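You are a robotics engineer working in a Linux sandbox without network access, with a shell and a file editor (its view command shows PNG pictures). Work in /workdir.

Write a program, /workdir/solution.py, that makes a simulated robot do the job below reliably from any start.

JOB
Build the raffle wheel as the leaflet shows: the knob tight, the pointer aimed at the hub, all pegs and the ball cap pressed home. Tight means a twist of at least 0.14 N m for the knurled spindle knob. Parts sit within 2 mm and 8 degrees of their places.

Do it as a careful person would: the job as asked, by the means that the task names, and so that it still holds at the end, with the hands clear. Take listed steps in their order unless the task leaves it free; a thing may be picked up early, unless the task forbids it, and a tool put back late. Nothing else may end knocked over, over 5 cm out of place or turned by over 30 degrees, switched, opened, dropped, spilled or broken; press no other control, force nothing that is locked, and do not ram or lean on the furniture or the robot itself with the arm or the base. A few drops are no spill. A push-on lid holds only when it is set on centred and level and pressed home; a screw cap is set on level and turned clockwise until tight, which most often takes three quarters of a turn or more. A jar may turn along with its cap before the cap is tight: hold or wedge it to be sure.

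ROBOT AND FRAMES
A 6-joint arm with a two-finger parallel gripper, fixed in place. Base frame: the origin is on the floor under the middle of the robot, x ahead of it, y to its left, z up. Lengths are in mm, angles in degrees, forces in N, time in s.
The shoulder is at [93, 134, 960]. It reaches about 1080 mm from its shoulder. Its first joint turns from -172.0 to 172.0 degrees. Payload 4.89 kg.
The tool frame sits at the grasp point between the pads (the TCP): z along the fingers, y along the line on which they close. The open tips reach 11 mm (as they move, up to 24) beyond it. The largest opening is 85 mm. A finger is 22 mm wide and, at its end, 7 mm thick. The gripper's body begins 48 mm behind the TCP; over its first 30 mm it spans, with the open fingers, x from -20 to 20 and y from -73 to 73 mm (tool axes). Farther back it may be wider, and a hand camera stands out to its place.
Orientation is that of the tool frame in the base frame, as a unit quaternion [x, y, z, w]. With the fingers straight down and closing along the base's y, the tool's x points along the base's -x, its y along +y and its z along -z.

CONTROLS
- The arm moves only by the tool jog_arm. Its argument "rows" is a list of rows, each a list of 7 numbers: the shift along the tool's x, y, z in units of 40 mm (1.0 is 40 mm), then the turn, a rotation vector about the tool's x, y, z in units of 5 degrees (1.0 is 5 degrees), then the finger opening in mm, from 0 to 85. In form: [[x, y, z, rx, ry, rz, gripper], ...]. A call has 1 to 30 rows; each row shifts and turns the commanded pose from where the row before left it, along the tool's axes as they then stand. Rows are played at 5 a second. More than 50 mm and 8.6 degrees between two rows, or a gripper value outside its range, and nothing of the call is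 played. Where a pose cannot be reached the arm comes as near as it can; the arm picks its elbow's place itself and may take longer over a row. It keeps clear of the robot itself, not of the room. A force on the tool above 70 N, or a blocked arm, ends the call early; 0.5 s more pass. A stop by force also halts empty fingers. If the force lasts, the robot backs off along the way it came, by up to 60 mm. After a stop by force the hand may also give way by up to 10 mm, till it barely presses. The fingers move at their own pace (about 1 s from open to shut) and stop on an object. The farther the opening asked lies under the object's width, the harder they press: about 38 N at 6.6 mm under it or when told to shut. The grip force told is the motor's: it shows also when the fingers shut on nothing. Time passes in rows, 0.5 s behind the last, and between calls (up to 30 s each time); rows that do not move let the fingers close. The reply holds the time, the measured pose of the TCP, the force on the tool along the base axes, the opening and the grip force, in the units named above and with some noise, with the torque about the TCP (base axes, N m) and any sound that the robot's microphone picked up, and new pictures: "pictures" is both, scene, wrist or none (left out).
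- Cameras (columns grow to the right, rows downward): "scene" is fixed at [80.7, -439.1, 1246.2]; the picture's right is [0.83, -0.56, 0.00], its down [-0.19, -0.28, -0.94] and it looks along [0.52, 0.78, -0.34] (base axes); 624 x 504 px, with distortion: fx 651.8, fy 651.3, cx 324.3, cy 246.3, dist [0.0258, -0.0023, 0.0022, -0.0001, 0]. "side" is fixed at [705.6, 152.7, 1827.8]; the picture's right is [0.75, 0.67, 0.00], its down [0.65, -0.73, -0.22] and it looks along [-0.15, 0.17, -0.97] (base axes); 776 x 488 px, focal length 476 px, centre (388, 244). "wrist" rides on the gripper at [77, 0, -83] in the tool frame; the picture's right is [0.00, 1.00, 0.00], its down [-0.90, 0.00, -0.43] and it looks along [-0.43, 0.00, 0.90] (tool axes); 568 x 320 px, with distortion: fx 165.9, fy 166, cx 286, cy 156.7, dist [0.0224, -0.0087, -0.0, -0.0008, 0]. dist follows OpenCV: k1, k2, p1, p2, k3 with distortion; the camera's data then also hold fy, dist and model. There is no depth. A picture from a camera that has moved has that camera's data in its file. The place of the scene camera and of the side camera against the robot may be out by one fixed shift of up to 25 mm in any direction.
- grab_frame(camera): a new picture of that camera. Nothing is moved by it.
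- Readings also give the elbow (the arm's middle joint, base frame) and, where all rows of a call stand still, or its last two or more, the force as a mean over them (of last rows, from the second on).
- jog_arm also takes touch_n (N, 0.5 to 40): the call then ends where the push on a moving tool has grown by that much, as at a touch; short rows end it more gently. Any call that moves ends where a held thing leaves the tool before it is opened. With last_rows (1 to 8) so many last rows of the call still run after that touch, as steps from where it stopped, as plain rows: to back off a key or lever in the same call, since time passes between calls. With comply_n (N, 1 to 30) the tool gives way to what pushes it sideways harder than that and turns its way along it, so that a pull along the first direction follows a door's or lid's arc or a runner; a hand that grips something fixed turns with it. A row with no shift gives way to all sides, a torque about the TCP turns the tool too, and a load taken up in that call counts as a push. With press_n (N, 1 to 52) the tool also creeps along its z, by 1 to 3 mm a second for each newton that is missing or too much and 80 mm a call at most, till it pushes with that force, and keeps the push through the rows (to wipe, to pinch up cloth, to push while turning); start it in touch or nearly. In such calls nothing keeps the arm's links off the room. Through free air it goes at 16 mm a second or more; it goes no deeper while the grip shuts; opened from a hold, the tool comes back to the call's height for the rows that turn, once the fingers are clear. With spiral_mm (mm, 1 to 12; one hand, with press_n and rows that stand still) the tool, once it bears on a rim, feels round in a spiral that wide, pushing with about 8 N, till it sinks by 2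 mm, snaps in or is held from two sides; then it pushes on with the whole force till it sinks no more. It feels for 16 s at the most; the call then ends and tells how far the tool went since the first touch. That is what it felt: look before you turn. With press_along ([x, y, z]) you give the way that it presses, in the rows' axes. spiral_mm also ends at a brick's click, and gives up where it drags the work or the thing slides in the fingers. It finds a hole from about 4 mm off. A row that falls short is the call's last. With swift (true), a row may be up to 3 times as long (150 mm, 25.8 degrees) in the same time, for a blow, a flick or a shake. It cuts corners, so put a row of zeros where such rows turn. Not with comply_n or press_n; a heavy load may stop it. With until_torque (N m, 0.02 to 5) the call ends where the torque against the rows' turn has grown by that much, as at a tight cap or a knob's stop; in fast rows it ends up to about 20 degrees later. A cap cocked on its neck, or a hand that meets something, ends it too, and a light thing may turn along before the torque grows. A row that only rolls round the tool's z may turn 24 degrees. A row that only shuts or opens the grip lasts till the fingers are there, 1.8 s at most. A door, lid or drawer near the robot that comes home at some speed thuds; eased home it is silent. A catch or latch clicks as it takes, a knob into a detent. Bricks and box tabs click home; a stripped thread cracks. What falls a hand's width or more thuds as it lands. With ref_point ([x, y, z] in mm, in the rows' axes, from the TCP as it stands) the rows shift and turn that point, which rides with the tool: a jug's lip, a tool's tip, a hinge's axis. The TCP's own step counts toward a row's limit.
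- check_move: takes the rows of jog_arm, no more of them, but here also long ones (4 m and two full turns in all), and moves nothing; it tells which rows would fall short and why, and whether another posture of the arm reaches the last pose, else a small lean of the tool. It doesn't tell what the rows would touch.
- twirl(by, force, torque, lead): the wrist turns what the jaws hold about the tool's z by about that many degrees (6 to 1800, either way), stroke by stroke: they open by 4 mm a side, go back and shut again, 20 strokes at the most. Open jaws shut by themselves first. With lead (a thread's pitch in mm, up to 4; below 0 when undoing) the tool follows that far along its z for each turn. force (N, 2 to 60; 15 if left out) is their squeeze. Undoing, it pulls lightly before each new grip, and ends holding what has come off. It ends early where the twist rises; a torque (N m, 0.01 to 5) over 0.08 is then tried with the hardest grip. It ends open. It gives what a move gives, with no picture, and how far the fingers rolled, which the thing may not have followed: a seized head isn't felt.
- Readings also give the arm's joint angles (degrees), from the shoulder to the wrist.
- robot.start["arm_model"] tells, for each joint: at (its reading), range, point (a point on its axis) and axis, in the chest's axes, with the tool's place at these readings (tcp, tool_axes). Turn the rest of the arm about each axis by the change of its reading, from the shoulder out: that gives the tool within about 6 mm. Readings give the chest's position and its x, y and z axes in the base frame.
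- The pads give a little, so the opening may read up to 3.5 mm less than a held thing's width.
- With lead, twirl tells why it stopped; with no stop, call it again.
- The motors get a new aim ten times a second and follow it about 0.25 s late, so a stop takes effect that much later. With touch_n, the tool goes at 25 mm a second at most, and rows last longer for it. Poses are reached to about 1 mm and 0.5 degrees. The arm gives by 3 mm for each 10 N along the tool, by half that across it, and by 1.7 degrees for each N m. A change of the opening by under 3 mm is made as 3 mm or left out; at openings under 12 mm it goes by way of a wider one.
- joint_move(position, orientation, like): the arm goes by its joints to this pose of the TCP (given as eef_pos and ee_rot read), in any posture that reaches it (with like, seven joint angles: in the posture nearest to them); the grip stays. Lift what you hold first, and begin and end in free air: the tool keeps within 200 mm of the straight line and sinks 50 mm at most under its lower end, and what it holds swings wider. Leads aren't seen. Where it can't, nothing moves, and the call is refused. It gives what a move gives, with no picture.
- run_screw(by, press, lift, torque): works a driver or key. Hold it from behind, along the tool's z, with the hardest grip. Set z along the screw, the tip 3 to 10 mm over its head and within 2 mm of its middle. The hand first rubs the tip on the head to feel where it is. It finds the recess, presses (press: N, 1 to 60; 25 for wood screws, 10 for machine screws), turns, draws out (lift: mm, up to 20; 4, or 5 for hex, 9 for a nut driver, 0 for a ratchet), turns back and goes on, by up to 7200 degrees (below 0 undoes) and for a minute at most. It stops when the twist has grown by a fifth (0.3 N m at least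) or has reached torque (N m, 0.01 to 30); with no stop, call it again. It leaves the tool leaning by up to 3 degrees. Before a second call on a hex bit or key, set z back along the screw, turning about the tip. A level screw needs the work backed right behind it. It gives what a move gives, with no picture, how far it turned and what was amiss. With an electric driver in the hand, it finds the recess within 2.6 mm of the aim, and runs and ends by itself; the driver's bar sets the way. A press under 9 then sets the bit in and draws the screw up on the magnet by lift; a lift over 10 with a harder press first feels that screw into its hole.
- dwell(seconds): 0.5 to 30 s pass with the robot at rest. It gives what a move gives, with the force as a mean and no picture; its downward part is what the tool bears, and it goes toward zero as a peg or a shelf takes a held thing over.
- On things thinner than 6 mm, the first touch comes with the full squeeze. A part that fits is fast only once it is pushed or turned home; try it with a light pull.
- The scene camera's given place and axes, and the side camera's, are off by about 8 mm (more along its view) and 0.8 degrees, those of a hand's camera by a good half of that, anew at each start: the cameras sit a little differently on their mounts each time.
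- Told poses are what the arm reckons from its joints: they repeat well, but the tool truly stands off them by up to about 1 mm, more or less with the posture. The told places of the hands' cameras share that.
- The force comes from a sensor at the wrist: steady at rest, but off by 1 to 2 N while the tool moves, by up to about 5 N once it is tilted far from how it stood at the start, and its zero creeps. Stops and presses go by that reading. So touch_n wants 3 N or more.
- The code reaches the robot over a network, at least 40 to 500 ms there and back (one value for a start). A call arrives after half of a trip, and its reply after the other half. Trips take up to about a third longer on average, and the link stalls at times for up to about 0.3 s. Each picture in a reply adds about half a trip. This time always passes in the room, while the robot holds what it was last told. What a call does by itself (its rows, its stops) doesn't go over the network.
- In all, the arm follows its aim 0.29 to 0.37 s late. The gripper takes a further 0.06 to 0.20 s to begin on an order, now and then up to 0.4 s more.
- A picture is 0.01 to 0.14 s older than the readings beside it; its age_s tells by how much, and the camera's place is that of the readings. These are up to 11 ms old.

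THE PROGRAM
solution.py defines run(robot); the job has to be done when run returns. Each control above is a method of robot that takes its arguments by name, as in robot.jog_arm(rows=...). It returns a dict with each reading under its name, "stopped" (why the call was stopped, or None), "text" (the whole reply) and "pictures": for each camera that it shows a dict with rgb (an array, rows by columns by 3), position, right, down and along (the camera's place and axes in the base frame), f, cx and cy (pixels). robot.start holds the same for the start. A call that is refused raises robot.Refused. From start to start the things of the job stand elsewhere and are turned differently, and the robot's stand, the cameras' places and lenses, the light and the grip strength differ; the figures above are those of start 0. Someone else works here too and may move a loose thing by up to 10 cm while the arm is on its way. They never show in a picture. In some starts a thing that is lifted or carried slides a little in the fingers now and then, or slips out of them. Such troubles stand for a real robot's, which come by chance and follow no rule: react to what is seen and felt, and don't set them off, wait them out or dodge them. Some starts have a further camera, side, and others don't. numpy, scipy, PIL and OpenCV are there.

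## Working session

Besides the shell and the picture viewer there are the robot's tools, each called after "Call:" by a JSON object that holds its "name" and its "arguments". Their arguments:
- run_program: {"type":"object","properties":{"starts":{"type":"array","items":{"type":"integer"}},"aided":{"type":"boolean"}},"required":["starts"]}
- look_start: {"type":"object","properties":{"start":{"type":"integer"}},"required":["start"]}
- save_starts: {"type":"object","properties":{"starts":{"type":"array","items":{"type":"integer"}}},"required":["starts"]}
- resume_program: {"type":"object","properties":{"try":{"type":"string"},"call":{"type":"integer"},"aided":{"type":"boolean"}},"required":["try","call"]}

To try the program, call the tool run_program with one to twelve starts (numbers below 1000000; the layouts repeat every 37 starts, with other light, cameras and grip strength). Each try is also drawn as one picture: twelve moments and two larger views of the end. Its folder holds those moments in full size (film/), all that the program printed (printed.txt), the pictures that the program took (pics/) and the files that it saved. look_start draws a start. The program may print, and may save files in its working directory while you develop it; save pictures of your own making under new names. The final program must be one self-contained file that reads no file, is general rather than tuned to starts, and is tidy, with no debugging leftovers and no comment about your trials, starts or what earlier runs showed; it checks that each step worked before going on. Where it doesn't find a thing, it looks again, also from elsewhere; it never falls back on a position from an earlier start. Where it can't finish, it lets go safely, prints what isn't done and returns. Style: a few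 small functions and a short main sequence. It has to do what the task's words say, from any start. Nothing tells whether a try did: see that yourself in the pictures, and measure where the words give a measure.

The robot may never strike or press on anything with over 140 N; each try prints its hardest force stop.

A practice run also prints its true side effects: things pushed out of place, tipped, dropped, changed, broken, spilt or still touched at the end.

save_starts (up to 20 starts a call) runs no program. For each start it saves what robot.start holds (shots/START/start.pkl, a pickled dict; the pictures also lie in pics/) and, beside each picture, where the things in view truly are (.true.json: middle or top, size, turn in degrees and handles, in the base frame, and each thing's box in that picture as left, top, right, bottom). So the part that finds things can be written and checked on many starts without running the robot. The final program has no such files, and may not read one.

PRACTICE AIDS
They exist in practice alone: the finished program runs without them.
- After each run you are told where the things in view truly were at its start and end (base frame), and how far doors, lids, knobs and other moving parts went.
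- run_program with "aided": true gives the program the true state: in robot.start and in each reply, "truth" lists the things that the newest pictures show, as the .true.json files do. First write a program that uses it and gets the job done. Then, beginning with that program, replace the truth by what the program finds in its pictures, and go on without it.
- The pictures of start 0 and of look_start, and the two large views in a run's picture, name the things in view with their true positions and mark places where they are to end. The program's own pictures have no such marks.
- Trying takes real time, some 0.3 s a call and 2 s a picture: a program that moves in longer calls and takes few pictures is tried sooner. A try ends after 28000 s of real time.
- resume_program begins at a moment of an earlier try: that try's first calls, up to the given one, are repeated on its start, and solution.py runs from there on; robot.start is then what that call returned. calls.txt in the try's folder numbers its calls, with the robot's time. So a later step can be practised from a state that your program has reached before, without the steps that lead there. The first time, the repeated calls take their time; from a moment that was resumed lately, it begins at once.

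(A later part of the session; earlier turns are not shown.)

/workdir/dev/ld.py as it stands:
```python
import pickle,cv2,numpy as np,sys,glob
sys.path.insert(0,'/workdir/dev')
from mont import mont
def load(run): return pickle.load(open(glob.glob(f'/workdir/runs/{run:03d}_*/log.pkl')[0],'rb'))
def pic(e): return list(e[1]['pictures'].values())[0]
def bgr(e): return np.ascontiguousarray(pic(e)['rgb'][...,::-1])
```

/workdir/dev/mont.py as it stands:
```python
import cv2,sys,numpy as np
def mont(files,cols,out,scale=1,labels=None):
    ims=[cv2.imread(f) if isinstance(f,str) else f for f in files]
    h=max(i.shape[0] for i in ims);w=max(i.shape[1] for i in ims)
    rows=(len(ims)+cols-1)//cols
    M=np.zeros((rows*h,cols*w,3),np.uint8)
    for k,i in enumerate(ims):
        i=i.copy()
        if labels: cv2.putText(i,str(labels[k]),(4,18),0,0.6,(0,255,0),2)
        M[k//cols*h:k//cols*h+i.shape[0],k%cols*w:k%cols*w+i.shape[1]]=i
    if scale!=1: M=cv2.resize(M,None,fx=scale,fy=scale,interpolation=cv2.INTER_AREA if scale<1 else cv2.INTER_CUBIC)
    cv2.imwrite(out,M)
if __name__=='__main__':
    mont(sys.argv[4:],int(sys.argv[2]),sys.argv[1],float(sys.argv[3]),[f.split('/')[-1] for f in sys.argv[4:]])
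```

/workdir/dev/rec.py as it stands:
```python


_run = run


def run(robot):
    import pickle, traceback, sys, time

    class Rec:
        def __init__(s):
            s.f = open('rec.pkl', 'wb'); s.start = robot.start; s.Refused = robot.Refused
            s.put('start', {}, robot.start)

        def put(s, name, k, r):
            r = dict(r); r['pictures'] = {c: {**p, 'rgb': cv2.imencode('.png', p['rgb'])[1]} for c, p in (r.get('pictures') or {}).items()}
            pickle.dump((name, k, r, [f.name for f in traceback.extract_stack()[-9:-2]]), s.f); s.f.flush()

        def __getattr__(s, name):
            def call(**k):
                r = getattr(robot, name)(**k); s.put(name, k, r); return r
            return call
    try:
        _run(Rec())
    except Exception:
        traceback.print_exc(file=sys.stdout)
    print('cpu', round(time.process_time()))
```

```bash
cd /workdir && ls && ls src dev runs | head -100 && cat dev/build.sh && wc -l src/*.py
```

```text
dev
pics
runs
shots
solution.py
src
start0
dev:
__pycache__
a.png
b.png
build.sh
cal11.pkl
collect.py
dry.py
dv.py
e1.py
e2.py
e3.py
ld.py
lib0.py
m1.png
m2.png
m3.png
mont.py
rec.py
sol.py
summ.py
t_cal.py
t_cal2.py
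t_cal3.py
t_geo.py
t_geo2.py
t_ik.py
vis0.py
x0.py

runs:
003_start9
004_start9
005_start9
006_start9
007_start9
008_start9
009_start9
010_start9
011_start11
011_start12
011_start15
011_start18
011_start20
011_start21
011_start24
011_start3
011_start30
011_start33
011_start36
011_start8

src:
a_geo.py
b_kit.py
c_arm.py
d_view.py
e_spot.py
f_bench.py
#!/bin/bash
# build.sh [final|extra files...]
cd /workdir; cat src/*.py > dev/sol.py
if [ "$1" = final ]; then cp dev/sol.py solution.py; else cat dev/sol.py "$@" dev/rec.py > solution.py; fi
   87 src/a_geo.py
   45 src/b_kit.py
  108 src/c_arm.py
  138 src/d_view.py
   69 src/e_spot.py
  114 src/f_bench.py
  561 total
```

```bash
cd /workdir && cat src/a_geo.py src/b_kit.py src/c_arm.py
```

```text
"""Builds the raffle wheel: collar, wheel, washer, knob, twelve pegs, pillar, pointer and ball cap.

Things are found by their colour and measured by fitting their outlines to the hand camera's pictures.
Lengths are in mm, angles in degrees and forces in N; a pose is a 4 x 4 matrix in the base frame.
"""
from dataclasses import dataclass, replace
from itertools import product

import cv2
import numpy as np
from numpy.linalg import inv, norm
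from scipy.optimize import least_squares
from scipy.spatial.transform import Rotation


class Setback(Exception):
    """An attempt did not work; the step may be tried again."""


# ---------------------------------------------------------------- geometry

UP = np.array([0.0, 0.0, 1.0])


def pose(place=(0, 0, 0), turn=(0, 0, 0)):
    """The pose at a place, turned by a rotation vector."""
    result = np.eye(4)
    result[:3, :3] = cv2.Rodrigues(np.radians(np.array(turn, float)))[0]
    result[:3, 3] = place
    return result


def level(place=(0, 0, 0), yaw=0):
    return pose(place, UP * yaw)


def hand_pose(place, yaw, lean):
    """Fingers down, then leaning towards the heading yaw; a lean below zero raises the camera."""
    return level(place, yaw) @ pose(turn=(0, 180 - lean, 0))


def raised(frame, height):
    return pose(UP * height) @ frame


def carry(frame, points):
    return np.asarray(points) @ frame[:3, :3].T + frame[:3, 3]


def unit(vector):
    return vector / (norm(vector, axis=-1, keepdims=True) + 1e-9)


def heading(vector):
    return np.degrees(np.arctan2(vector[1], vector[0]))


def wrap(angle, period=360):
    return (angle + period / 2) % period - period / 2


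def turn_between(first, second):
    return Rotation.from_matrix(first[:3, :3].T @ second[:3, :3]).as_rotvec(degrees=True)


def apart(first, second):
    """The level distance between two poses."""
    return norm(first[:2, 3] - second[:2, 3])


def circle(radius, z, x=0, y=0):
    angle = np.linspace(0, 2 * np.pi, 21 + int(radius))
    return np.column_stack([x + radius * np.cos(angle), y + radius * np.sin(angle), z + 0 * angle])


def square(half_x, half_y, z, x=0):
    return np.array([[x + i * half_x, j * half_y, z] for i, j in ((1, 1), (-1, 1), (-1, -1), (1, -1), (1, 1))], float)


def lathe(*profile):
    return np.vstack([circle(radius, z) for radius, z in profile])


def block(half_x, half_y, bottom, top, x=0):
    return np.vstack([square(half_x, half_y, bottom, x), square(half_x, half_y, top, x)])


# ---------------------------------------------------------------- the kit

# A thing's frame lies at its foot, on its bore, with z up as it is built in. The base's x runs from spindle to post.
BASE_TOP, DISC_TOP, POST_X = 20.4, 11.5, 150
WHEEL_HOLES = np.array([carry(level(yaw=15 + 30 * k), (98, 0, DISC_TOP)) for k in range(12)])
RACK_HOLES = np.array([(x, y, 15) for x in (-69, -23, 23, 69) for y in (-46, 0, 46)], float)

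SOLIDS = {  # convex pieces
    "base": [block(155, 125, 0, BASE_TOP, 25), lathe((5, 20), (5, 67)), lathe((4, 67), (4, 79), (3, 80)),
             block(4.8, 4.8, 20, 60, POST_X), lathe((3.6, 60), (3.6, 68)) + (POST_X, 0, 0)],
    "rack": [block(88, 65, 0, 15)],
    "collar": [lathe((16, 0), (16, 10))],
    "wheel": [lathe((110, 0), (110, DISC_TOP)), lathe((20, DISC_TOP), (20, 32))],
    "washer": [lathe((15, 0), (15, 5))],
    "knob": [lathe((9, 0), (9, 6.5)), lathe((15, 6.5), (15, 16.5), (8, 19.2), (1, 20))],
    "peg": [lathe((2.7, 0), (2.7, 9)), lathe((6, 9), (6, 32.4), (5.4, 33))],
    "pillar": [block(13, 13, 0, 30)],
    "pointer": [block(13, 13, 0, 10), np.vstack([block(0, 9.5, 0, 10, -13), block(0, 3.5, 0, 10, -36)]),
                block(11.5, 1.2, 0, 10, -47.5)],
    "cap": [lathe((7.5, 0), (7.5, 9)), lathe(*[(9 * np.cos(a), 14 + 9 * np.sin(a)) for a in np.linspace(-0.6, 1.5, 9)])],
}
MARKS = {  # lines on upper faces
    "base": [],
    "rack": [circle(3.6, z, x, y) for x, y, z in RACK_HOLES],
    "collar": [circle(6, 10)],
    "wheel": [circle(2.75, z, x, y) for x, y, z in WHEEL_HOLES]
             + [hole * [(0.35, 0.35, 1), (0.94, 0.94, 1)] for hole in WHEEL_HOLES],
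    "washer": [circle(5.4, 5)],
    "pillar": [square(5.5, 5.5, 30)],
    "pointer": [square(5.5, 5.5, 10)],
}


@dataclass(eq=False)
class Thing:
    kind: str
    pose: np.ndarray
    score: float = 0.0
    sunk: bool = False  # its first piece is in a hole

    @property
    def solids(self):
        return [carry(self.pose, solid) for solid in SOLIDS[self.kind][self.sunk:]]


# ---------------------------------------------------------------- the arm

SHOULDER = np.array([60.0, 0.0, 960.0])  # on the first joint's axis
UPPER_ARM, FOREARM, SIDESTEP, WRIST, HAND = 425.0, 392.0, 134.0, 100.0, 242.1
JOINT_RANGE = np.array([[-166, -90, 10, -60, 20, -167], [166, 108, 160, 268, 160, 167]])
PAD = 11  # half a finger's width


def forward(joints):
    q1, q2, q3, q4, q5, q6 = np.radians(joints)
    out, side = np.array([np.cos(q1), np.sin(q1), 0]), np.array([-np.sin(q1), np.cos(q1), 0])
    upper, fore, link = (np.sin(a) * out + np.cos(a) * UP for a in (q2, q2 + q3, q2 + q3 - q4 + np.pi / 2))
    z = np.sin(q5) * np.cross(side, link) + np.cos(q5) * side
    x = np.sin(q6) * np.cross(link, z) - np.cos(q6) * link
    place = SHOULDER + UPPER_ARM * upper + FOREARM * fore + SIDESTEP * side + WRIST * link + HAND * z
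    return np.vstack([np.column_stack([x, np.cross(z, x), z, place]), (0, 0, 0, 1)])


def postures(tools):
    """For an array of tool poses: the joint angles (nan where out of reach) and points along wrist and forearm."""
    x, z = tools[:, :3, 0], tools[:, :3, 2]
    wrist = tools[:, :3, 3] - HAND * z - SHOULDER
    with np.errstate(invalid="ignore"):
        q1 = np.arctan2(wrist[:, 1], wrist[:, 0]) - np.arcsin(SIDESTEP / norm(wrist[:, :2], axis=1))
        out = np.column_stack([np.cos(q1), np.sin(q1), 0 * q1])
        side = np.cross(UP, out)
        pitch = np.arctan2(-(z * out).sum(1), -z[:, 2])
        link = np.cos(pitch)[:, None] * out - np.sin(pitch)[:, None] * UP
        end = wrist - WRIST * link - SIDESTEP * side
        q3 = np.arccos(((end ** 2).sum(1) - UPPER_ARM ** 2 - FOREARM ** 2) / (2 * UPPER_ARM * FOREARM))
    q2 = np.arctan2((end * out).sum(1), end[:, 2]) - np.arctan2(FOREARM * np.sin(q3), UPPER_ARM + FOREARM * np.cos(q3))
    q6 = np.arctan2((x * np.cross(link, z)).sum(1), -(x * link).sum(1))
    joints = np.degrees(np.column_stack([q1, q2, q3, q2 + q3 - pitch, np.arccos((z * side).sum(1)), q6]))
    within = ((joints > JOINT_RANGE[0]) & (joints < JOINT_RANGE[1])).all(1) & ((wrist * out).sum(1) > 120)
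    joints[~within] = np.nan
    elbow = UPPER_ARM * (np.sin(q2)[:, None] * out + np.cos(q2)[:, None] * UP)
    links = [wrist + 60 * z, wrist - 20 * z, wrist - WRIST * link, end + 60 * side, end, 0.7 * end + 0.3 * elbow]
    return joints, np.nan_to_num(np.stack(links, 1)) + SHOULDER


def fingertip(opening):
    """How far the fingers reach beyond the grasp point."""
    return np.interp(opening, (14, 30, 45, 60, 85), (24.5, 24.0, 22.2, 18.8, 11.3))


def hand_boxes(opening):
    """Fingers, body and camera as (x, y, z) ranges in the tool frame."""
    gap, tip = opening / 2, fingertip(opening)
    finger = [((-PAD, PAD), (gap, gap + 7.5), (tip - 38, tip)), ((-14, 14), (gap + 2, gap + 15), (tip - 45, tip - 19)),
              ((-20, 20), (gap + 2, gap + 30), (tip - 62, tip - 42)), ((-20, 20), (4 + gap / 2, 62 + gap / 4), (-78, tip - 62))]
    mirrored = [(x, (-y[1], -y[0]), z) for x, y, z in finger]
    body = [((-40, 40), (-42, 42), (-150, -72)), ((-60, -35), (-30, 30), (-120, -70)), ((40, 101), (-19, 19), (-113, -75))]
    return finger + mirrored + body


def trued(joints, errors):
    """The small motion that takes a told pose to the real one, given the zero errors of four joints."""
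    return forward(joints + np.r_[0, errors[6:], 0]) @ inv(forward(joints))


class Arm:
    def __init__(self, robot):
        self.robot, self.reply = robot, robot.start
        self.errors = np.zeros(10)  # of the camera's mount (shift, turn) and of four joints' zeros
        self.opening, self.heard = 85.0, ""
        self.held = None  # a Thing, with its pose in the tool frame

    @property
    def joints(self):
        return np.delete(self.reply["joint angles"], 2)

    @property
    def pose(self):
        turn = Rotation.from_quat(self.reply["ee_rot"]).as_rotvec(degrees=True)
        return trued(self.joints, self.errors) @ pose(self.reply["eef_pos"], turn)

    def play(self, steps, **options):
        """Plays steps (shift and turn in the tool's axes); tells whether they all ran."""
        rows = [[*(np.asarray(step) / (40, 40, 40, 5, 5, 5)).tolist(), float(self.opening)] for step in steps]
        for first in range(0, len(rows), 30):
            self.reply = self.robot.jog_arm(rows=rows[first:first + 30], **options)
            self.heard += str(self.reply.get("heard", ""))
            if self.reply["stopped"]:
                return False
        return True

    def follow(self, path, stride=45.0, **options):
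        steps, here = [], self.pose
        for goal in path:
            count = int(max(norm(goal[:3, 3] - here[:3, 3]) / stride, norm(turn_between(here, goal)) / 8.4)) + 1
            shift, turn = (goal[:3, 3] - here[:3, 3]) / count, turn_between(here, goal) / count
            for _ in range(count):
                steps.append(np.r_[shift @ here[:3, :3], turn])
                here = here @ pose(steps[-1][:3], turn)
        return self.play(steps, **options)

    def shift(self, *legs, **options):
        return self.follow([pose(total) @ self.pose for total in np.cumsum(legs, axis=0)], **options)

    def fingers(self, opening):
        self.opening = opening
        self.play([np.zeros(6)])

    def look(self):
        picture = self.robot.grab_frame(camera="wrist")["pictures"]["wrist"]
        return View(picture, self)
```

```bash
cd /workdir && cat src/d_view.py src/e_spot.py src/f_bench.py
```

```text
# ---------------------------------------------------------------- pictures

EDGE_COLOURS = np.array([[0.25, 0.25, 0.25], [1, -1, 0], [0.5, 0.5, -1]], np.float32)  # hue counts more than shade
RESTING = (20, 20, 0.01, 0.01, 0.01, 20)  # how far a fit may shift and turn a thing, along the base's axes


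class View:
    """One picture with its camera; in the hand camera's, the fingers are masked."""

    def __init__(self, picture, arm=None):
        self.rgb = picture["rgb"].astype(np.float32)
        self.lens = np.array([[picture["f"], 0, picture["cx"]], [0, picture.get("fy", picture["f"]), picture["cy"]], [0, 0, 1]])
        self.dist = np.array(picture.get("dist", np.zeros(5)), float)
        axes = Rotation.from_matrix(np.column_stack([picture[axis] for axis in ("right", "down", "along")]))
        self.pose = self.told = pose(picture["position"], axes.as_rotvec(degrees=True))
        self.clear = np.pad(np.ones(np.subtract(self.rgb.shape[:2], 8), np.float32), 4)
        if arm:
            self.joints = arm.joints
            self.correct(arm.errors)
            for box in hand_boxes(arm.reply["width"])[:8] + [((-30, 30), (-40, 40), (-60, -48))]:
                self.hide(carry(arm.pose, list(product(*box))))

    def correct(self, errors):
        self.pose = trued(self.joints, errors) @ self.told @ pose(errors[:3], errors[3:6])
        return self

    def hide(self, solid):
        hull = cv2.convexHull(self.project(solid).round().astype(np.int32))
        cv2.polylines(cv2.fillConvexPoly(self.clear, hull, 0), [hull], True, 0, 3)

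    def project(self, points):
        local = (points - self.pose[:3, 3]) @ self.pose[:3, :3]
        x, y = (local[..., i] / np.maximum(local[..., 2], 1) for i in (0, 1))
        k1, k2, p1, p2, k3 = self.dist
        r2 = np.minimum(x * x + y * y, 4.5)
        gain = 1 + r2 * (k1 + r2 * (k2 + r2 * k3)) + 2 * np.clip(p1 * y + p2 * x, -0.1, 0.1)
        return np.stack([x * gain + p2 * r2, y * gain + p1 * r2], -1) * self.lens.diagonal()[:2] + self.lens[:2, 2]

    def rays(self, pixels):
        flat = cv2.undistortPoints(np.array(pixels, float).reshape(-1, 1, 2), self.lens, self.dist)[:, 0]
        return unit(np.column_stack([flat, np.ones(len(flat))]) @ self.pose[:3, :3].T)

    def from_above(self, grid):
        """The colours at a grid of points, and where they are in view."""
        pixels = self.project(grid)
        return sample(self.rgb, pixels), sample(self.clear, pixels) > 0.9


def sample(image, pixels):
    where = np.array(pixels, np.float32, ndmin=3).clip(-9, 9999)
    return cv2.remap(image, where, None, cv2.INTER_CUBIC).reshape(pixels.shape[:-1] + image.shape[2:])


def level_grid(middle, reach, cell):
    steps = np.arange(-reach, reach + cell / 2, cell)
    return np.stack(np.meshgrid(steps, steps, [0.0]), -1)[:, :, 0] + middle


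def outline(view, thing):
    """Points on a thing's silhouette and marks that it does not hide itself, with their normals in the picture."""
    solids = thing.solids
    rims = [solid[cv2.convexHull(view.project(solid).astype(np.float32), returnPoints=False)[:, 0]] for solid in solids]
    lines = [np.vstack([rim, rim[:1]]) for rim in rims]
    if unit(view.pose[:3, 3] - thing.pose[:3, 3]) @ thing.pose[:3, 2] > 0.1:
        lines += [carry(thing.pose, mark) for mark in MARKS.get(thing.kind, ())]
    points, normals, owners = [], [], []
    for owner, line in enumerate(lines):
        legs = np.diff(view.project(line).clip(-2000, 2000), axis=0)
        run = np.r_[0, np.cumsum(norm(legs, axis=1) + 1e-6)]
        count = int(np.clip(run[-1] / 1.5, 6, 150))
        leg, part = np.divmod(np.interp((np.arange(count) + 0.5) * run[-1] / count, run, np.arange(len(run))), 1)
        leg = leg.astype(int)
        points.append(line[leg] + part[:, None] * (line[leg + 1] - line[leg]))
        normals.append(unit(legs[leg, ::-1] * (1, -1)))
        owners.append(np.full(count, owner))
    points, normals, owners = np.vstack(points), np.vstack(normals), np.concatenate(owners)
    pixels, shown = view.project(points), np.ones(len(points), bool)
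    for owner, line in enumerate(lines[:len(solids)]):
        corners = view.project(line)
        outward = unit(np.diff(corners, axis=0)[:, ::-1] * (1, -1))
        covered = (pixels @ outward.T - (corners[1:] * outward).sum(1)).max(1) < 0.3
        if owner or thing.kind not in MARKS:  # what rises from a marked first piece shows against it
            shown &= ~covered | (owners == owner)
    return points[shown], normals[shown]


def find_edges(view, pixels, normals, reach, flatten):
    """How far along each normal the strongest colour edge lies, and whether there is one."""
    along = np.arange(-reach - 0.75, reach + 0.8, 0.25)
    colours = sample(view.rgb, pixels[:, None] + normals[:, None] * along[:, None])
    colours = colours @ EDGE_COLOURS.T * (150 / (np.abs(colours).mean(2, keepdims=True) + 8)) ** flatten
    slope, along = norm(colours[:, 4:] - colours[:, :-4], axis=2), along[3:-3]
    before, here, after = slope[:, :-2], slope[:, 1:-1], slope[:, 2:]
    peaks = here * (here >= before) * (here > after) * (1 - 0.4 * (along / reach) ** 2)
    best = np.arange(len(peaks)), peaks.argmax(1)
    fine = 0.125 * (before - after)[best] / np.minimum((before - 2 * here + after)[best], -1e-6)
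    return along[best[1]] + fine.clip(-0.2, 0.2), peaks[best] > 5


def match(view, thing, reach, masked=True):
    """Outline points with an edge near them, their normals, those edges' pixels, and the count of points in view."""
    points, normals = outline(view, thing)
    pixels = view.project(points)
    seen = sample(view.clear, pixels) > 0.9 if masked else np.ones(len(points), bool)
    offset, found = find_edges(view, pixels, normals, reach, 0.75 if thing.kind == "peg" else 0.3)
    use = seen & found
    return points[use], normals[use], (pixels + normals * offset[:, None])[use], seen


def misfit(view, matched, motion=np.eye(4)):
    points, normals, edges, _ = matched
    return ((view.project(carry(motion, points)) - edges) * normals).sum(1)


def about(middle, change):
    """The motion by a shift and a turn (six numbers) about a point."""
    return pose(middle + change[:3], change[3:]) @ pose(-middle)


def fit(views, thing, reaches=(3, 2, 1.5, 1), freedom=RESTING, masked=True):
    """The thing moved onto the edges in the pictures; its score is the share of its outline that lies on them."""
    thing, total = replace(thing), np.zeros(6)
    stiffness = np.diag(1 / np.square(freedom))
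    for reach in reaches:
        matches = [(view, match(view, thing, reach, masked)) for view in views]
        middle, change = thing.solids[-1].mean(0), np.zeros(6)
        gaps = [np.concatenate([misfit(*pair, about(middle, probe)) for pair in matches]) for probe in np.eye(7, 6) * 0.1]
        slopes = (np.array(gaps[:6]) - gaps[6]) / 0.1
        for scale in (reach, reach / 2, reach / 4):
            weighted = slopes / (1 + ((gaps[6] + change @ slopes) / scale) ** 2)
            change = -np.linalg.solve(weighted @ slopes.T + stiffness, weighted @ gaps[6] + stiffness @ total)
        thing.pose, total = about(middle, change) @ thing.pose, total + change
    matches = [(view, match(view, thing, 2.2, masked)) for view in views]
    seen = np.concatenate([matched[3] for _, matched in matches])
    on_edge = sum(np.clip(1.5 - 1.25 * np.abs(misfit(*pair)), 0, 1).sum() for pair in matches)
    return replace(thing, score=on_edge / max(seen.sum(), min(0.7 * len(seen) / len(views), 60)))


# ---------------------------------------------------------------- finding things

TINTS = {  # weights of log(red / green), log(green / blue) and log(green) that set each kind off against the table
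    "wheel": (1, 0, 0), "base": (0.5, -0.5, -0.3), "rack": (0, 1, -0.3),
    "collar": (-0.5, 1, 0), "knob": (-0.5, 1, 0), "pointer": (-0.5, 1, 0),
    "washer": (-0.3, -0.5, 0), "pillar": (-1, 0, 0), "cap": (0.5, 0, 0), "peg": (-1.5, -1.5, 0),
}


def shades(rgb):
    return np.log(np.maximum(rgb, 0) + 8) @ np.float32([[1, 0, 0], [-1, 1, 1], [0, -1, 0]])


def stencils(thing, cell):
    """Masks from above, about the thing's middle, of where its tint should be and where not."""
    points = np.vstack(thing.solids)
    middle, border = (points.min(0) + points.max(0)) / 2, 4
    size = int(np.abs(points - middle)[:, :2].max() / cell) + border + 2
    inside = np.zeros((2 * size + 1, 2 * size + 1), np.float32)
    for solid in thing.solids:
        cv2.fillConvexPoly(inside, cv2.convexHull(((solid - middle)[:, :2] / cell + size).round().astype(np.int32)), 1)
    if thing.kind == "wheel":
        wave = np.cos(np.radians(3 * (heading((np.indices(inside.shape) - size)[::-1]) - heading(thing.pose[:, 0]))))
        return middle, inside * (wave > 0.8), inside * (wave < -0.8)
    ring = cv2.dilate(inside, cv2.getStructuringElement(cv2.MORPH_ELLIPSE, (2 * border + 1,) * 2)) - inside
    return middle, cv2.erode(inside, None), ring


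def spot(view, kind, rests, around, reach, most=1):
    """Rough poses of a kind near a point; rests are the poses, over the origin, in which it may lie."""
    cell = 5 if kind in ("wheel", "base", "rack") else 2
    height = np.vstack(Thing(kind, rests[0]).solids[:2 if cell < 5 else 1])[:, 2].mean()
    grid = level_grid((*around[:2], height), reach, cell)
    rgb, seen = view.from_above(grid)
    tint = shades(rgb) @ np.float32(TINTS[kind])
    layers, contrasts, middles = np.dstack([seen, seen * tint, seen * tint ** 2]), [], []
    for rest in rests:
        middle, *masks = stencils(Thing(kind, rest), cell)
        share, mean, power = np.moveaxis([cv2.filter2D(layers, -1, mask / mask.sum(), borderType=0) for mask in masks], 3, 0)
        mean, power = mean / np.maximum(share, 0.05), power / np.maximum(share, 0.05)
        contrasts.append((mean[0] - mean[1]) / np.sqrt(np.abs(power - mean ** 2).sum(0) + 0.02) * share.min(0))
        middles.append(middle)
    best, found = np.max(contrasts, axis=0), []
    while len(found) < most and best.max() > 0.6:
        row, column = np.unravel_index(best.argmax(), best.shape)
        which = np.argmax([contrast[row, column] for contrast in contrasts])
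        found.append(Thing(kind, pose((grid[row, column] - middles[which]) * (1, 1, 0)) @ rests[which], best.max()))
        cv2.circle(best, (int(column), int(row)), 8, 0, -1)
    return found


def stands_out(views, thing):
    """By how much the thing has more of its tint than what lies round it."""
    gains = []
    for view in views:
        rim = cv2.convexHull(view.project(max(thing.solids, key=lambda solid: np.ptp(solid, axis=0).prod())).astype(np.float32))[:, 0]
        inner, outer = (rim.mean(0) + share * (rim - rim.mean(0)) for share in (0.7, 1.4))
        if sample(view.clear, inner).mean() > 0.8:
            gains.append(np.median(shades(sample(view.rgb, inner)), 0) - np.median(shades(sample(view.rgb, outer)), 0))
    return np.median(gains, 0) if gains else np.zeros(3)


def ways_to_lie(kind, height):
    yaws = {"wheel": range(0, 120, 15), "base": range(0, 180, 10), "rack": range(0, 180, 10), "pillar": range(0, 90, 15),
            "pointer": range(0, 360, 15), "peg": range(0, 180, 15)}.get(kind, [0])
    rest = pose((16.5, 0, 6), (0, -90, 0)) if kind == "peg" else pose()
    return [level(UP * height, yaw) @ rest for yaw in yaws]


# ---------------------------------------------------------------- keeping clear

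CELL, MAP_REACH = 2, 1300


class Bench:
    """What is known of the table and of the things on it."""

    def __init__(self):
        self.table = 750.0  # a table's usual height, until it is measured
        self.leaflet = []
        self.things = []

    def all(self, kind):
        return [thing for thing in self.things if thing.kind == kind]

    def relief(self, without=None):
        return Relief(self.table, self.leaflet + [s for thing in self.things if thing is not without for s in thing.solids])


class Relief:
    """Height maps of the table top, in which everything is widened by a margin."""

    def __init__(self, table, solids):
        heights = np.full((2 * MAP_REACH // CELL,) * 2, table, np.float32)
        for solid in sorted(solids, key=lambda solid: solid[:, 2].max()):
            cv2.fillConvexPoly(heights, cv2.convexHull(self.cells(solid)), solid[:, 2].max())
        self.maps = {margin: cv2.dilate(heights, cv2.getStructuringElement(cv2.MORPH_ELLIPSE, (margin + 1,) * 2))
                     for margin in (2, 6, 12)}
        self.maps[50] = cv2.dilate(heights, np.ones((51, 51)))

    @staticmethod
    def cells(points):
        return ((points[..., :2] + MAP_REACH) / CELL + 0.5).clip(0, 2 * MAP_REACH // CELL - 1).astype(np.int32)

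    def depth(self, points, margin):
        """How deep the lowest of the points lies in anything."""
        cells = self.cells(points)
        return (self.maps[margin][cells[..., 1], cells[..., 0]] - points[..., 2]).max(-1)

    def check(self, tools, hand, margins):
        """For tool poses: the joint angles, and for each margin how deep hand or arm would be in anything."""
        tools = np.array(tools)
        joints, links = postures(tools)
        points = hand @ tools[:, :3, :3].transpose(0, 2, 1) + tools[:, None, :3, 3]
        return joints, np.maximum([self.depth(points, margin) for margin in margins], self.depth(links - 60 * UP, 50))

    def cost(self, tools, opening, headroom=0):
        """How cramped each tool pose is; infinite where it collides or, with that much headroom, is out of reach."""
        joints, depths = self.check(tools, hand_points(opening), (2, 6, 12))
        above = postures(raised(np.array(tools), headroom))[0]
        cost = [60, 15] @ (depths[1:] > 0) + 2 * np.maximum(30 - np.minimum(joints, above)[:, 2], 0)
        return np.where((depths[0] > 0) | np.isnan(cost), np.inf, cost), joints


def hand_points(opening, held=None):
    """Points over the surface of the hand and of what it holds, in the tool frame."""
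    clouds = held.solids if held else []
    for box in hand_boxes(opening):
        grid = np.array(list(product(*(np.linspace(low, high, int((high - low) / 12) + 2) for low, high in box))))
        clouds.append(grid[(grid[:, :, None] == np.array(box)).any((1, 2))])
    return np.vstack(clouds)


def arcs(start, goal):
    """Ways between two tool poses: turning either way round, and drawing in or straightening up on the way."""
    yaws = [heading(tool[:3, 1]) - 90 for tool in (start, goal)]
    leans = [turn_between(hand_pose(UP, yaw, 0), tool) for yaw, tool in zip(yaws, (start, goal))]
    inward = unit((SHOULDER - (start + goal)[:3, 3] / 2) * (1, 1, 0))
    short = wrap(yaws[1] - yaws[0])
    for (draw, straighten), turn in product(((0, 0), (0, 1), (100, 0), (100, 1), (-100, 1), (220, 1)), (short, short - np.copysign(360, short))):
        swing = np.hypot(turn, norm(leans[1] - leans[0]) + straighten * 3 * max(map(norm, leans)))
        rows = int(max(np.hypot(norm((goal - start)[:3, 3]), 3.2 * draw) / 44, swing / 8.2)) + 1
        yield [hand_pose(((1 - t) * start + t * goal)[:3, 3] + inward * draw * np.sin(np.pi * t), yaws[0] + t * turn, 0)
               @ pose(turn=((1 - t) * leans[0] + t * leans[1]) * (1 - straighten * np.sin(np.pi * t)))
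               for t in np.linspace(0, 1, 2 * rows + 1)]


def travel(arm, bench, goal, settle=0):
    """Goes over everything to a pose and comes down on it, at least by settle."""
    relief, hand, routes = bench.relief(), hand_points(max(arm.opening, arm.reply["width"]), arm.held), []
    for path in map(np.array, arcs(arm.pose, raised(goal, settle))):
        path[:, 2, 3] = np.maximum(path[:, 2, 3], (path[:, 2, 3] + relief.check(path, hand, (12,))[1][0]).max() + 12)
        joints = postures(path)[0][1:]
        if np.abs(np.diff(joints, axis=0, prepend=[arm.joints])).max() < 45:
            routes.append((len(path) + path[:, 2, 3].min() / 4, path))
    if not routes:
        raise Setback("there is no free way for the arm")
    path = min(routes, key=lambda route: route[0])[1]
    rise, fall = path[0, 2, 3] - arm.pose[2, 3], path[-1, 2, 3] - goal[2, 3]
    down = [raised(goal, height) for height in (fall, fall / 2, min(fall / 4, 3), 0) if fall > 2]
    if not arm.follow([path[0]] * (2 if rise > 4 else 0) + list(path[2::2]) + down):
        raise Setback(f"the arm was stopped on its way: {arm.reply['stopped']}")


def viewpoints(arm, bench, point, distance):
    """Tool poses that show a point just past the fingers, the steepest and nearest views first."""
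    eye = np.array([77, 0, -83]) + distance * unit(np.array([-0.26, 0, 1]))
    choices = list(product(range(0, 360, 15), (10, -5, -17, -30, -42, -55)))
    tools = [hand_pose(point, yaw, lean) @ pose(-eye) for yaw, lean in choices]
    cost, joints = bench.relief().cost(raised(np.array(tools), -20), arm.opening, 20)
    cost += [abs(lean + 17) for _, lean in choices] + 0.2 * np.nan_to_num(np.abs(joints - arm.joints).max(1))
    return [tools[i] for i in np.argsort(cost) if cost[i] < np.inf]


def look_at(arm, bench, point, distance=230, choice=0):
    for inward, farther in ((0, 0), (0, 70), (100, 0), (200, 70)):
        tools = viewpoints(arm, bench, point + inward * unit((SHOULDER - point) * (1, 1, 0)), distance + farther)
        if tools:
            travel(arm, bench, tools[choice % len(tools)])
            break
    return arm.look()
```

```bash
cd /workdir && cat dev/dv.py dev/dry.py dev/collect.py dev/rec.py
```

```text
import sys,pickle,glob,json; sys.path.insert(0,'/workdir/dev')
from sol import *
import sol
from mont import mont
np.set_printoptions(suppress=True,linewidth=200,precision=2)
class Fake:
    def __init__(s,start): s.start=start
def mkview(pic,reply,errors=np.zeros(10)):
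    a=Arm(Fake(reply)); a.errors=np.array(errors,float); v=View(pic,a); v.tool=a.pose; return v
def start(n): return pickle.load(open(f'/workdir/shots/{n}/start.pkl','rb'))
def truth(n):
    out={}
    for f in glob.glob(f'/workdir/shots/{n%37}/pics/*.true.json'):
        for t in json.load(open(f))['things']: out[(t['name'],tuple(t['centre']))]=t
    return list(out.values())
def rec(run,n):
    f=open(f'/workdir/runs/{run:03d}_start{n}/rec.pkl','rb'); out=[]
    while True:
        try: e=pickle.load(f)
        except Exception: return out
        for p in e[2]['pictures'].values(): p['rgb']=cv2.imdecode(p['rgb'],1)
        out.append(e)
def startno(run): return int(glob.glob(f'/workdir/runs/{run:03d}_*')[0].split('start')[-1])
def show(v,things=(),box=None,k=2,mask=True,pad=12):
    pts=[v.project(outline(v,t)[0]) for t in things]
    if box=='auto':
        uv=np.vstack(pts); c=(uv.min(0)+uv.max(0))/2; r=(uv.max(0)-uv.min(0)).max()/2+pad; box=[*(c-r),*(c+r)]; k=k/(2*r)
    if box is None: box=[0,0,*v.rgb.shape[1::-1]]
    im=v.rgb[...,::-1].copy()
    if mask: im[...,0]+=(1-v.clear)*60
    M=np.array([[k,0,-box[0]*k],[0,k,-box[1]*k]],float)
    im=cv2.warpAffine(im,M,(int(round((box[2]-box[0])*k)),int(round((box[3]-box[1])*k))),flags=cv2.INTER_CUBIC).clip(0,255).astype(np.uint8)
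    for t,uv in zip(things,pts):
        uv=(uv-box[:2])*k
        for p in uv.clip(-9,9999): cv2.circle(im,tuple(np.round(p).astype(int).tolist()),1 if k>3 else 0,(255,255,0),-1)
        if len(uv): cv2.putText(im,f'{t.kind[:3]}{t.score*100:.0f}',tuple(uv.max(0).clip(-99,9999).astype(int).tolist()),0,.4,(255,0,0),1)
    return im
S11=(3,8,11,12,15,18,20,21,24,30,33,36)
def views11(n):
    E,z=pickle.load(open('/workdir/dev/cal11.pkl','rb'))[n]; L=rec(11,n); V=[]
    for i,e in enumerate(L):
        if e[0]=='grab_frame': V.append(mkview(e[2]['pictures']['wrist'],L[i-1][2],E)); V[-1].truth=e[2]['truth']
    return V,z+.5
KIND={'raffle wheel base':'base','brass thrust collar':'collar','number wheel':'wheel','blue fibre washer':'washer','green pillar':'pillar','brass pointer':'pointer','knurled spindle knob':'knob','wheel peg':'peg'}
def true_thing(t,dz=0):
    k=KIND.get(t['name'],'cap'); c=np.array(t['centre'],float); T=level([*c[:2],t['foot_top_z'][0]+dz],t['yaw'])
    if k=='base': T=T@pose((-25,0,0))
    if k=='pointer': T=T@pose((11.5,0,0))
    if k=='peg' and t['tilt']>45: T=T@pose((16.5,0,6),(0,-90,0))
    return Thing(k,T)
"kinematic stand-in for the robot: follows the rows exactly"
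from dv import *
class Dry:
    Refused=RuntimeError
    def __init__(s,n): s.start=start(n); s.T=Arm(s).pose; s.t=0; s.w=85
    def rep(s): 
        q=postures(np.array([s.T]))[0][0]; assert not np.isnan(q).any()
        return {'eef_pos':s.T[:3,3],'ee_rot':Rotation.from_matrix(s.T[:3,:3]).as_quat(),'joint angles':np.insert(q,2,0),'stopped':None,'width':s.w,'force':[0,0,0],'time_s':s.t}
    def jog_arm(s,rows,**k):
        for r in rows:
            assert norm(r[:3])*40<=50 and norm(r[3:6])*5<=8.6; s.T=s.T@pose(np.array(r[:3])*40,np.array(r[3:6])*5); s.w=r[6]
        s.t+=len(rows)*.2+.8; return s.rep()
    def grab_frame(s,camera): s.t+=.4; return s.start
def overview(arm, bench, point):
    way = (point - SHOULDER) * (1, 1, 0)
    place = SHOULDER * (1, 1, 0) + unit(way) * np.clip(norm(way) - 150, 400, 620) + UP * (bench.table + 310)
    if arm.pose[2, 3] < place[2] - 10:
        arm.shift(UP * (place[2] - arm.pose[2, 3]))
    travel(arm, bench, hand_pose(place, heading(way) + 115, -25))
    return arm.look()


def run(robot):
    import json, glob, os
    n = int(os.getcwd().split('start')[-1].split('/')[0]); print(n)
    T = {t['name']: t for f in glob.glob(f'/workdir/shots/{n}/pics/*.true.json') for t in json.load(open(f))['things']}
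    arm, bench = Arm(robot), Bench()
    W, B = (np.array([*T[k]['centre'][:2], 750.]) for k in ('number wheel', 'raffle wheel base'))
    row = unit(B - W); back = np.cross(UP, row); back *= np.sign(back @ (B - SHOULDER))
    for d in (-340, -170, 0, 170, 340):
        overview(arm, bench, B + row * d)
    bench.things = [Thing('wheel', level(W)), Thing('base', level(B, T['raffle wheel base']['yaw']) @ pose((-25, 0, 0)))]
    bench.leaflet = [carry(level(B, heading(back)), block(200, 600, 0, h + 40, 330 + h * .3)) for h in range(0, 280, 40)] + [carry(level(B), block(900, 900, 0, 30))]
    for d, s in ((420, -40), (260, -80), (60, 0)):
        look_at(arm, bench, B + row * d + back * s)
    look_at(arm, bench, B - row * 30, choice=12)
    tools = viewpoints(arm, bench, W, 210); chosen = tools[:1]
    while len(chosen) < 7:
        chosen.append(max(tools, key=lambda t: min(norm(turn_between(t, c)) + 100 * norm((t - c)[:3, 2]) for c in chosen)))
    order = np.argsort(postures(np.array(chosen))[0][:, 5] * -np.sign(arm.joints[5]))
    for i in order:
        travel(arm, bench, chosen[i]); arm.look()
    arm.opening = 0; bench.leaflet.pop()
    for P, z in ((W + 65 * unit((SHOULDER - W) * (1, 1, 0)), 762), (B + 60 * unit((SHOULDER - B) * (1, 1, 0)) - row * 40, 770)):
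        t = hand_pose(P * (1, 1, 0) + UP * (z + 25.3 + 8), heading(P) - 15 + (120 if arm.joints[5] < 0 else -120), 0)
        if bench.relief().cost([t], 0, 60)[0][0] < np.inf:
            travel(arm, bench, t, 10); arm.look(); arm.shift(-UP * 14, stride=2, touch_n=5); arm.shift(-UP * 2); arm.look(); print('touch', arm.pose[2, 3] - 25.3 - z, arm.reply['force'])
            arm.shift(UP * 60)


_run = run


def run(robot):
    import pickle, traceback, sys, time

    class Rec:
        def __init__(s):
            s.f = open('rec.pkl', 'wb'); s.start = robot.start; s.Refused = robot.Refused
            s.put('start', {}, robot.start)

        def put(s, name, k, r):
            r = dict(r); r['pictures'] = {c: {**p, 'rgb': cv2.imencode('.png', p['rgb'])[1]} for c, p in (r.get('pictures') or {}).items()}
            pickle.dump((name, k, r, [f.name for f in traceback.extract_stack()[-9:-2]]), s.f); s.f.flush()

        def __getattr__(s, name):
            def call(**k):
                r = getattr(robot, name)(**k); s.put(name, k, r); return r
            return call
    try:
        _run(Rec())
    except Exception:
        traceback.print_exc(file=sys.stdout)
    print('cpu', round(time.process_time()))
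```

```bash
cd /workdir && cat dev/t_cal3.py; ls shots | head -50; ls shots/0 shots/0/pics; ls /tmp/*.py /tmp/*.pkl
```

```text
import sys; sys.path.insert(0,'dev')
from ld import *; from vis0 import *
np.set_printoptions(suppress=True,linewidth=200)
L=load(6); V=[View(pic(e)) for e in L]
M=np.array([[0,1,0],[-.9026,0,-.4305],[-.4305,0,.9026]]).T; CAMP=np.array([77.4,0,-82.6]); mt=np.array([-2.61,-3.43,.74,.27,-.57,.08])
for e,v in zip(L,V):
    v.set(mt); y=np.array([109,456,762,28.2,0,0])
    for reach in (4,2,1.5,1.5):
        m,n,ok=v.edges(wheelseg(y,98,2.75),reach)
        y=least_squares(lambda y:((v.project(wheelseg(y,98,2.75)[:,0])-m)*n).sum(1)[ok],y,loss='cauchy',f_scale=reach/6).x
    rel=v.C0.T@(y[:3]-v.o0); s=e[2]
    Rm=Rot.from_quat(s['ee_rot']).as_matrix(); pj,Rj=fk(np.delete(s['joint angles'],2))
    print(e[0].ljust(4),'cam',y.round(2),'cmd',(s['cp']+s['cR']@(CAMP+M@rel)).round(2),'eef',(s['eef_pos']+Rm@(CAMP+M@rel)).round(2),'jnt',(pj+Rj@(CAMP+M@rel)).round(2),s['eef_pos'],(s['cp']).round(1))
0
1
10
11
12
13
14
15
16
17
18
19
2
20
21
22
23
24
25
26
27
28
29
3
30
31
32
33
34
35
36
37
38
39
4
5
6
7
8
9
shots/0:
pics
start.pkl

shots/0/pics:
000_scene.json
000_scene.png
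000_scene.true.json
000_side.json
000_side.png
000_side.true.json
000_wrist.json
000_wrist.png
000_wrist.true.json
/tmp/c.pkl
/tmp/t.py
/tmp/t2.py
```

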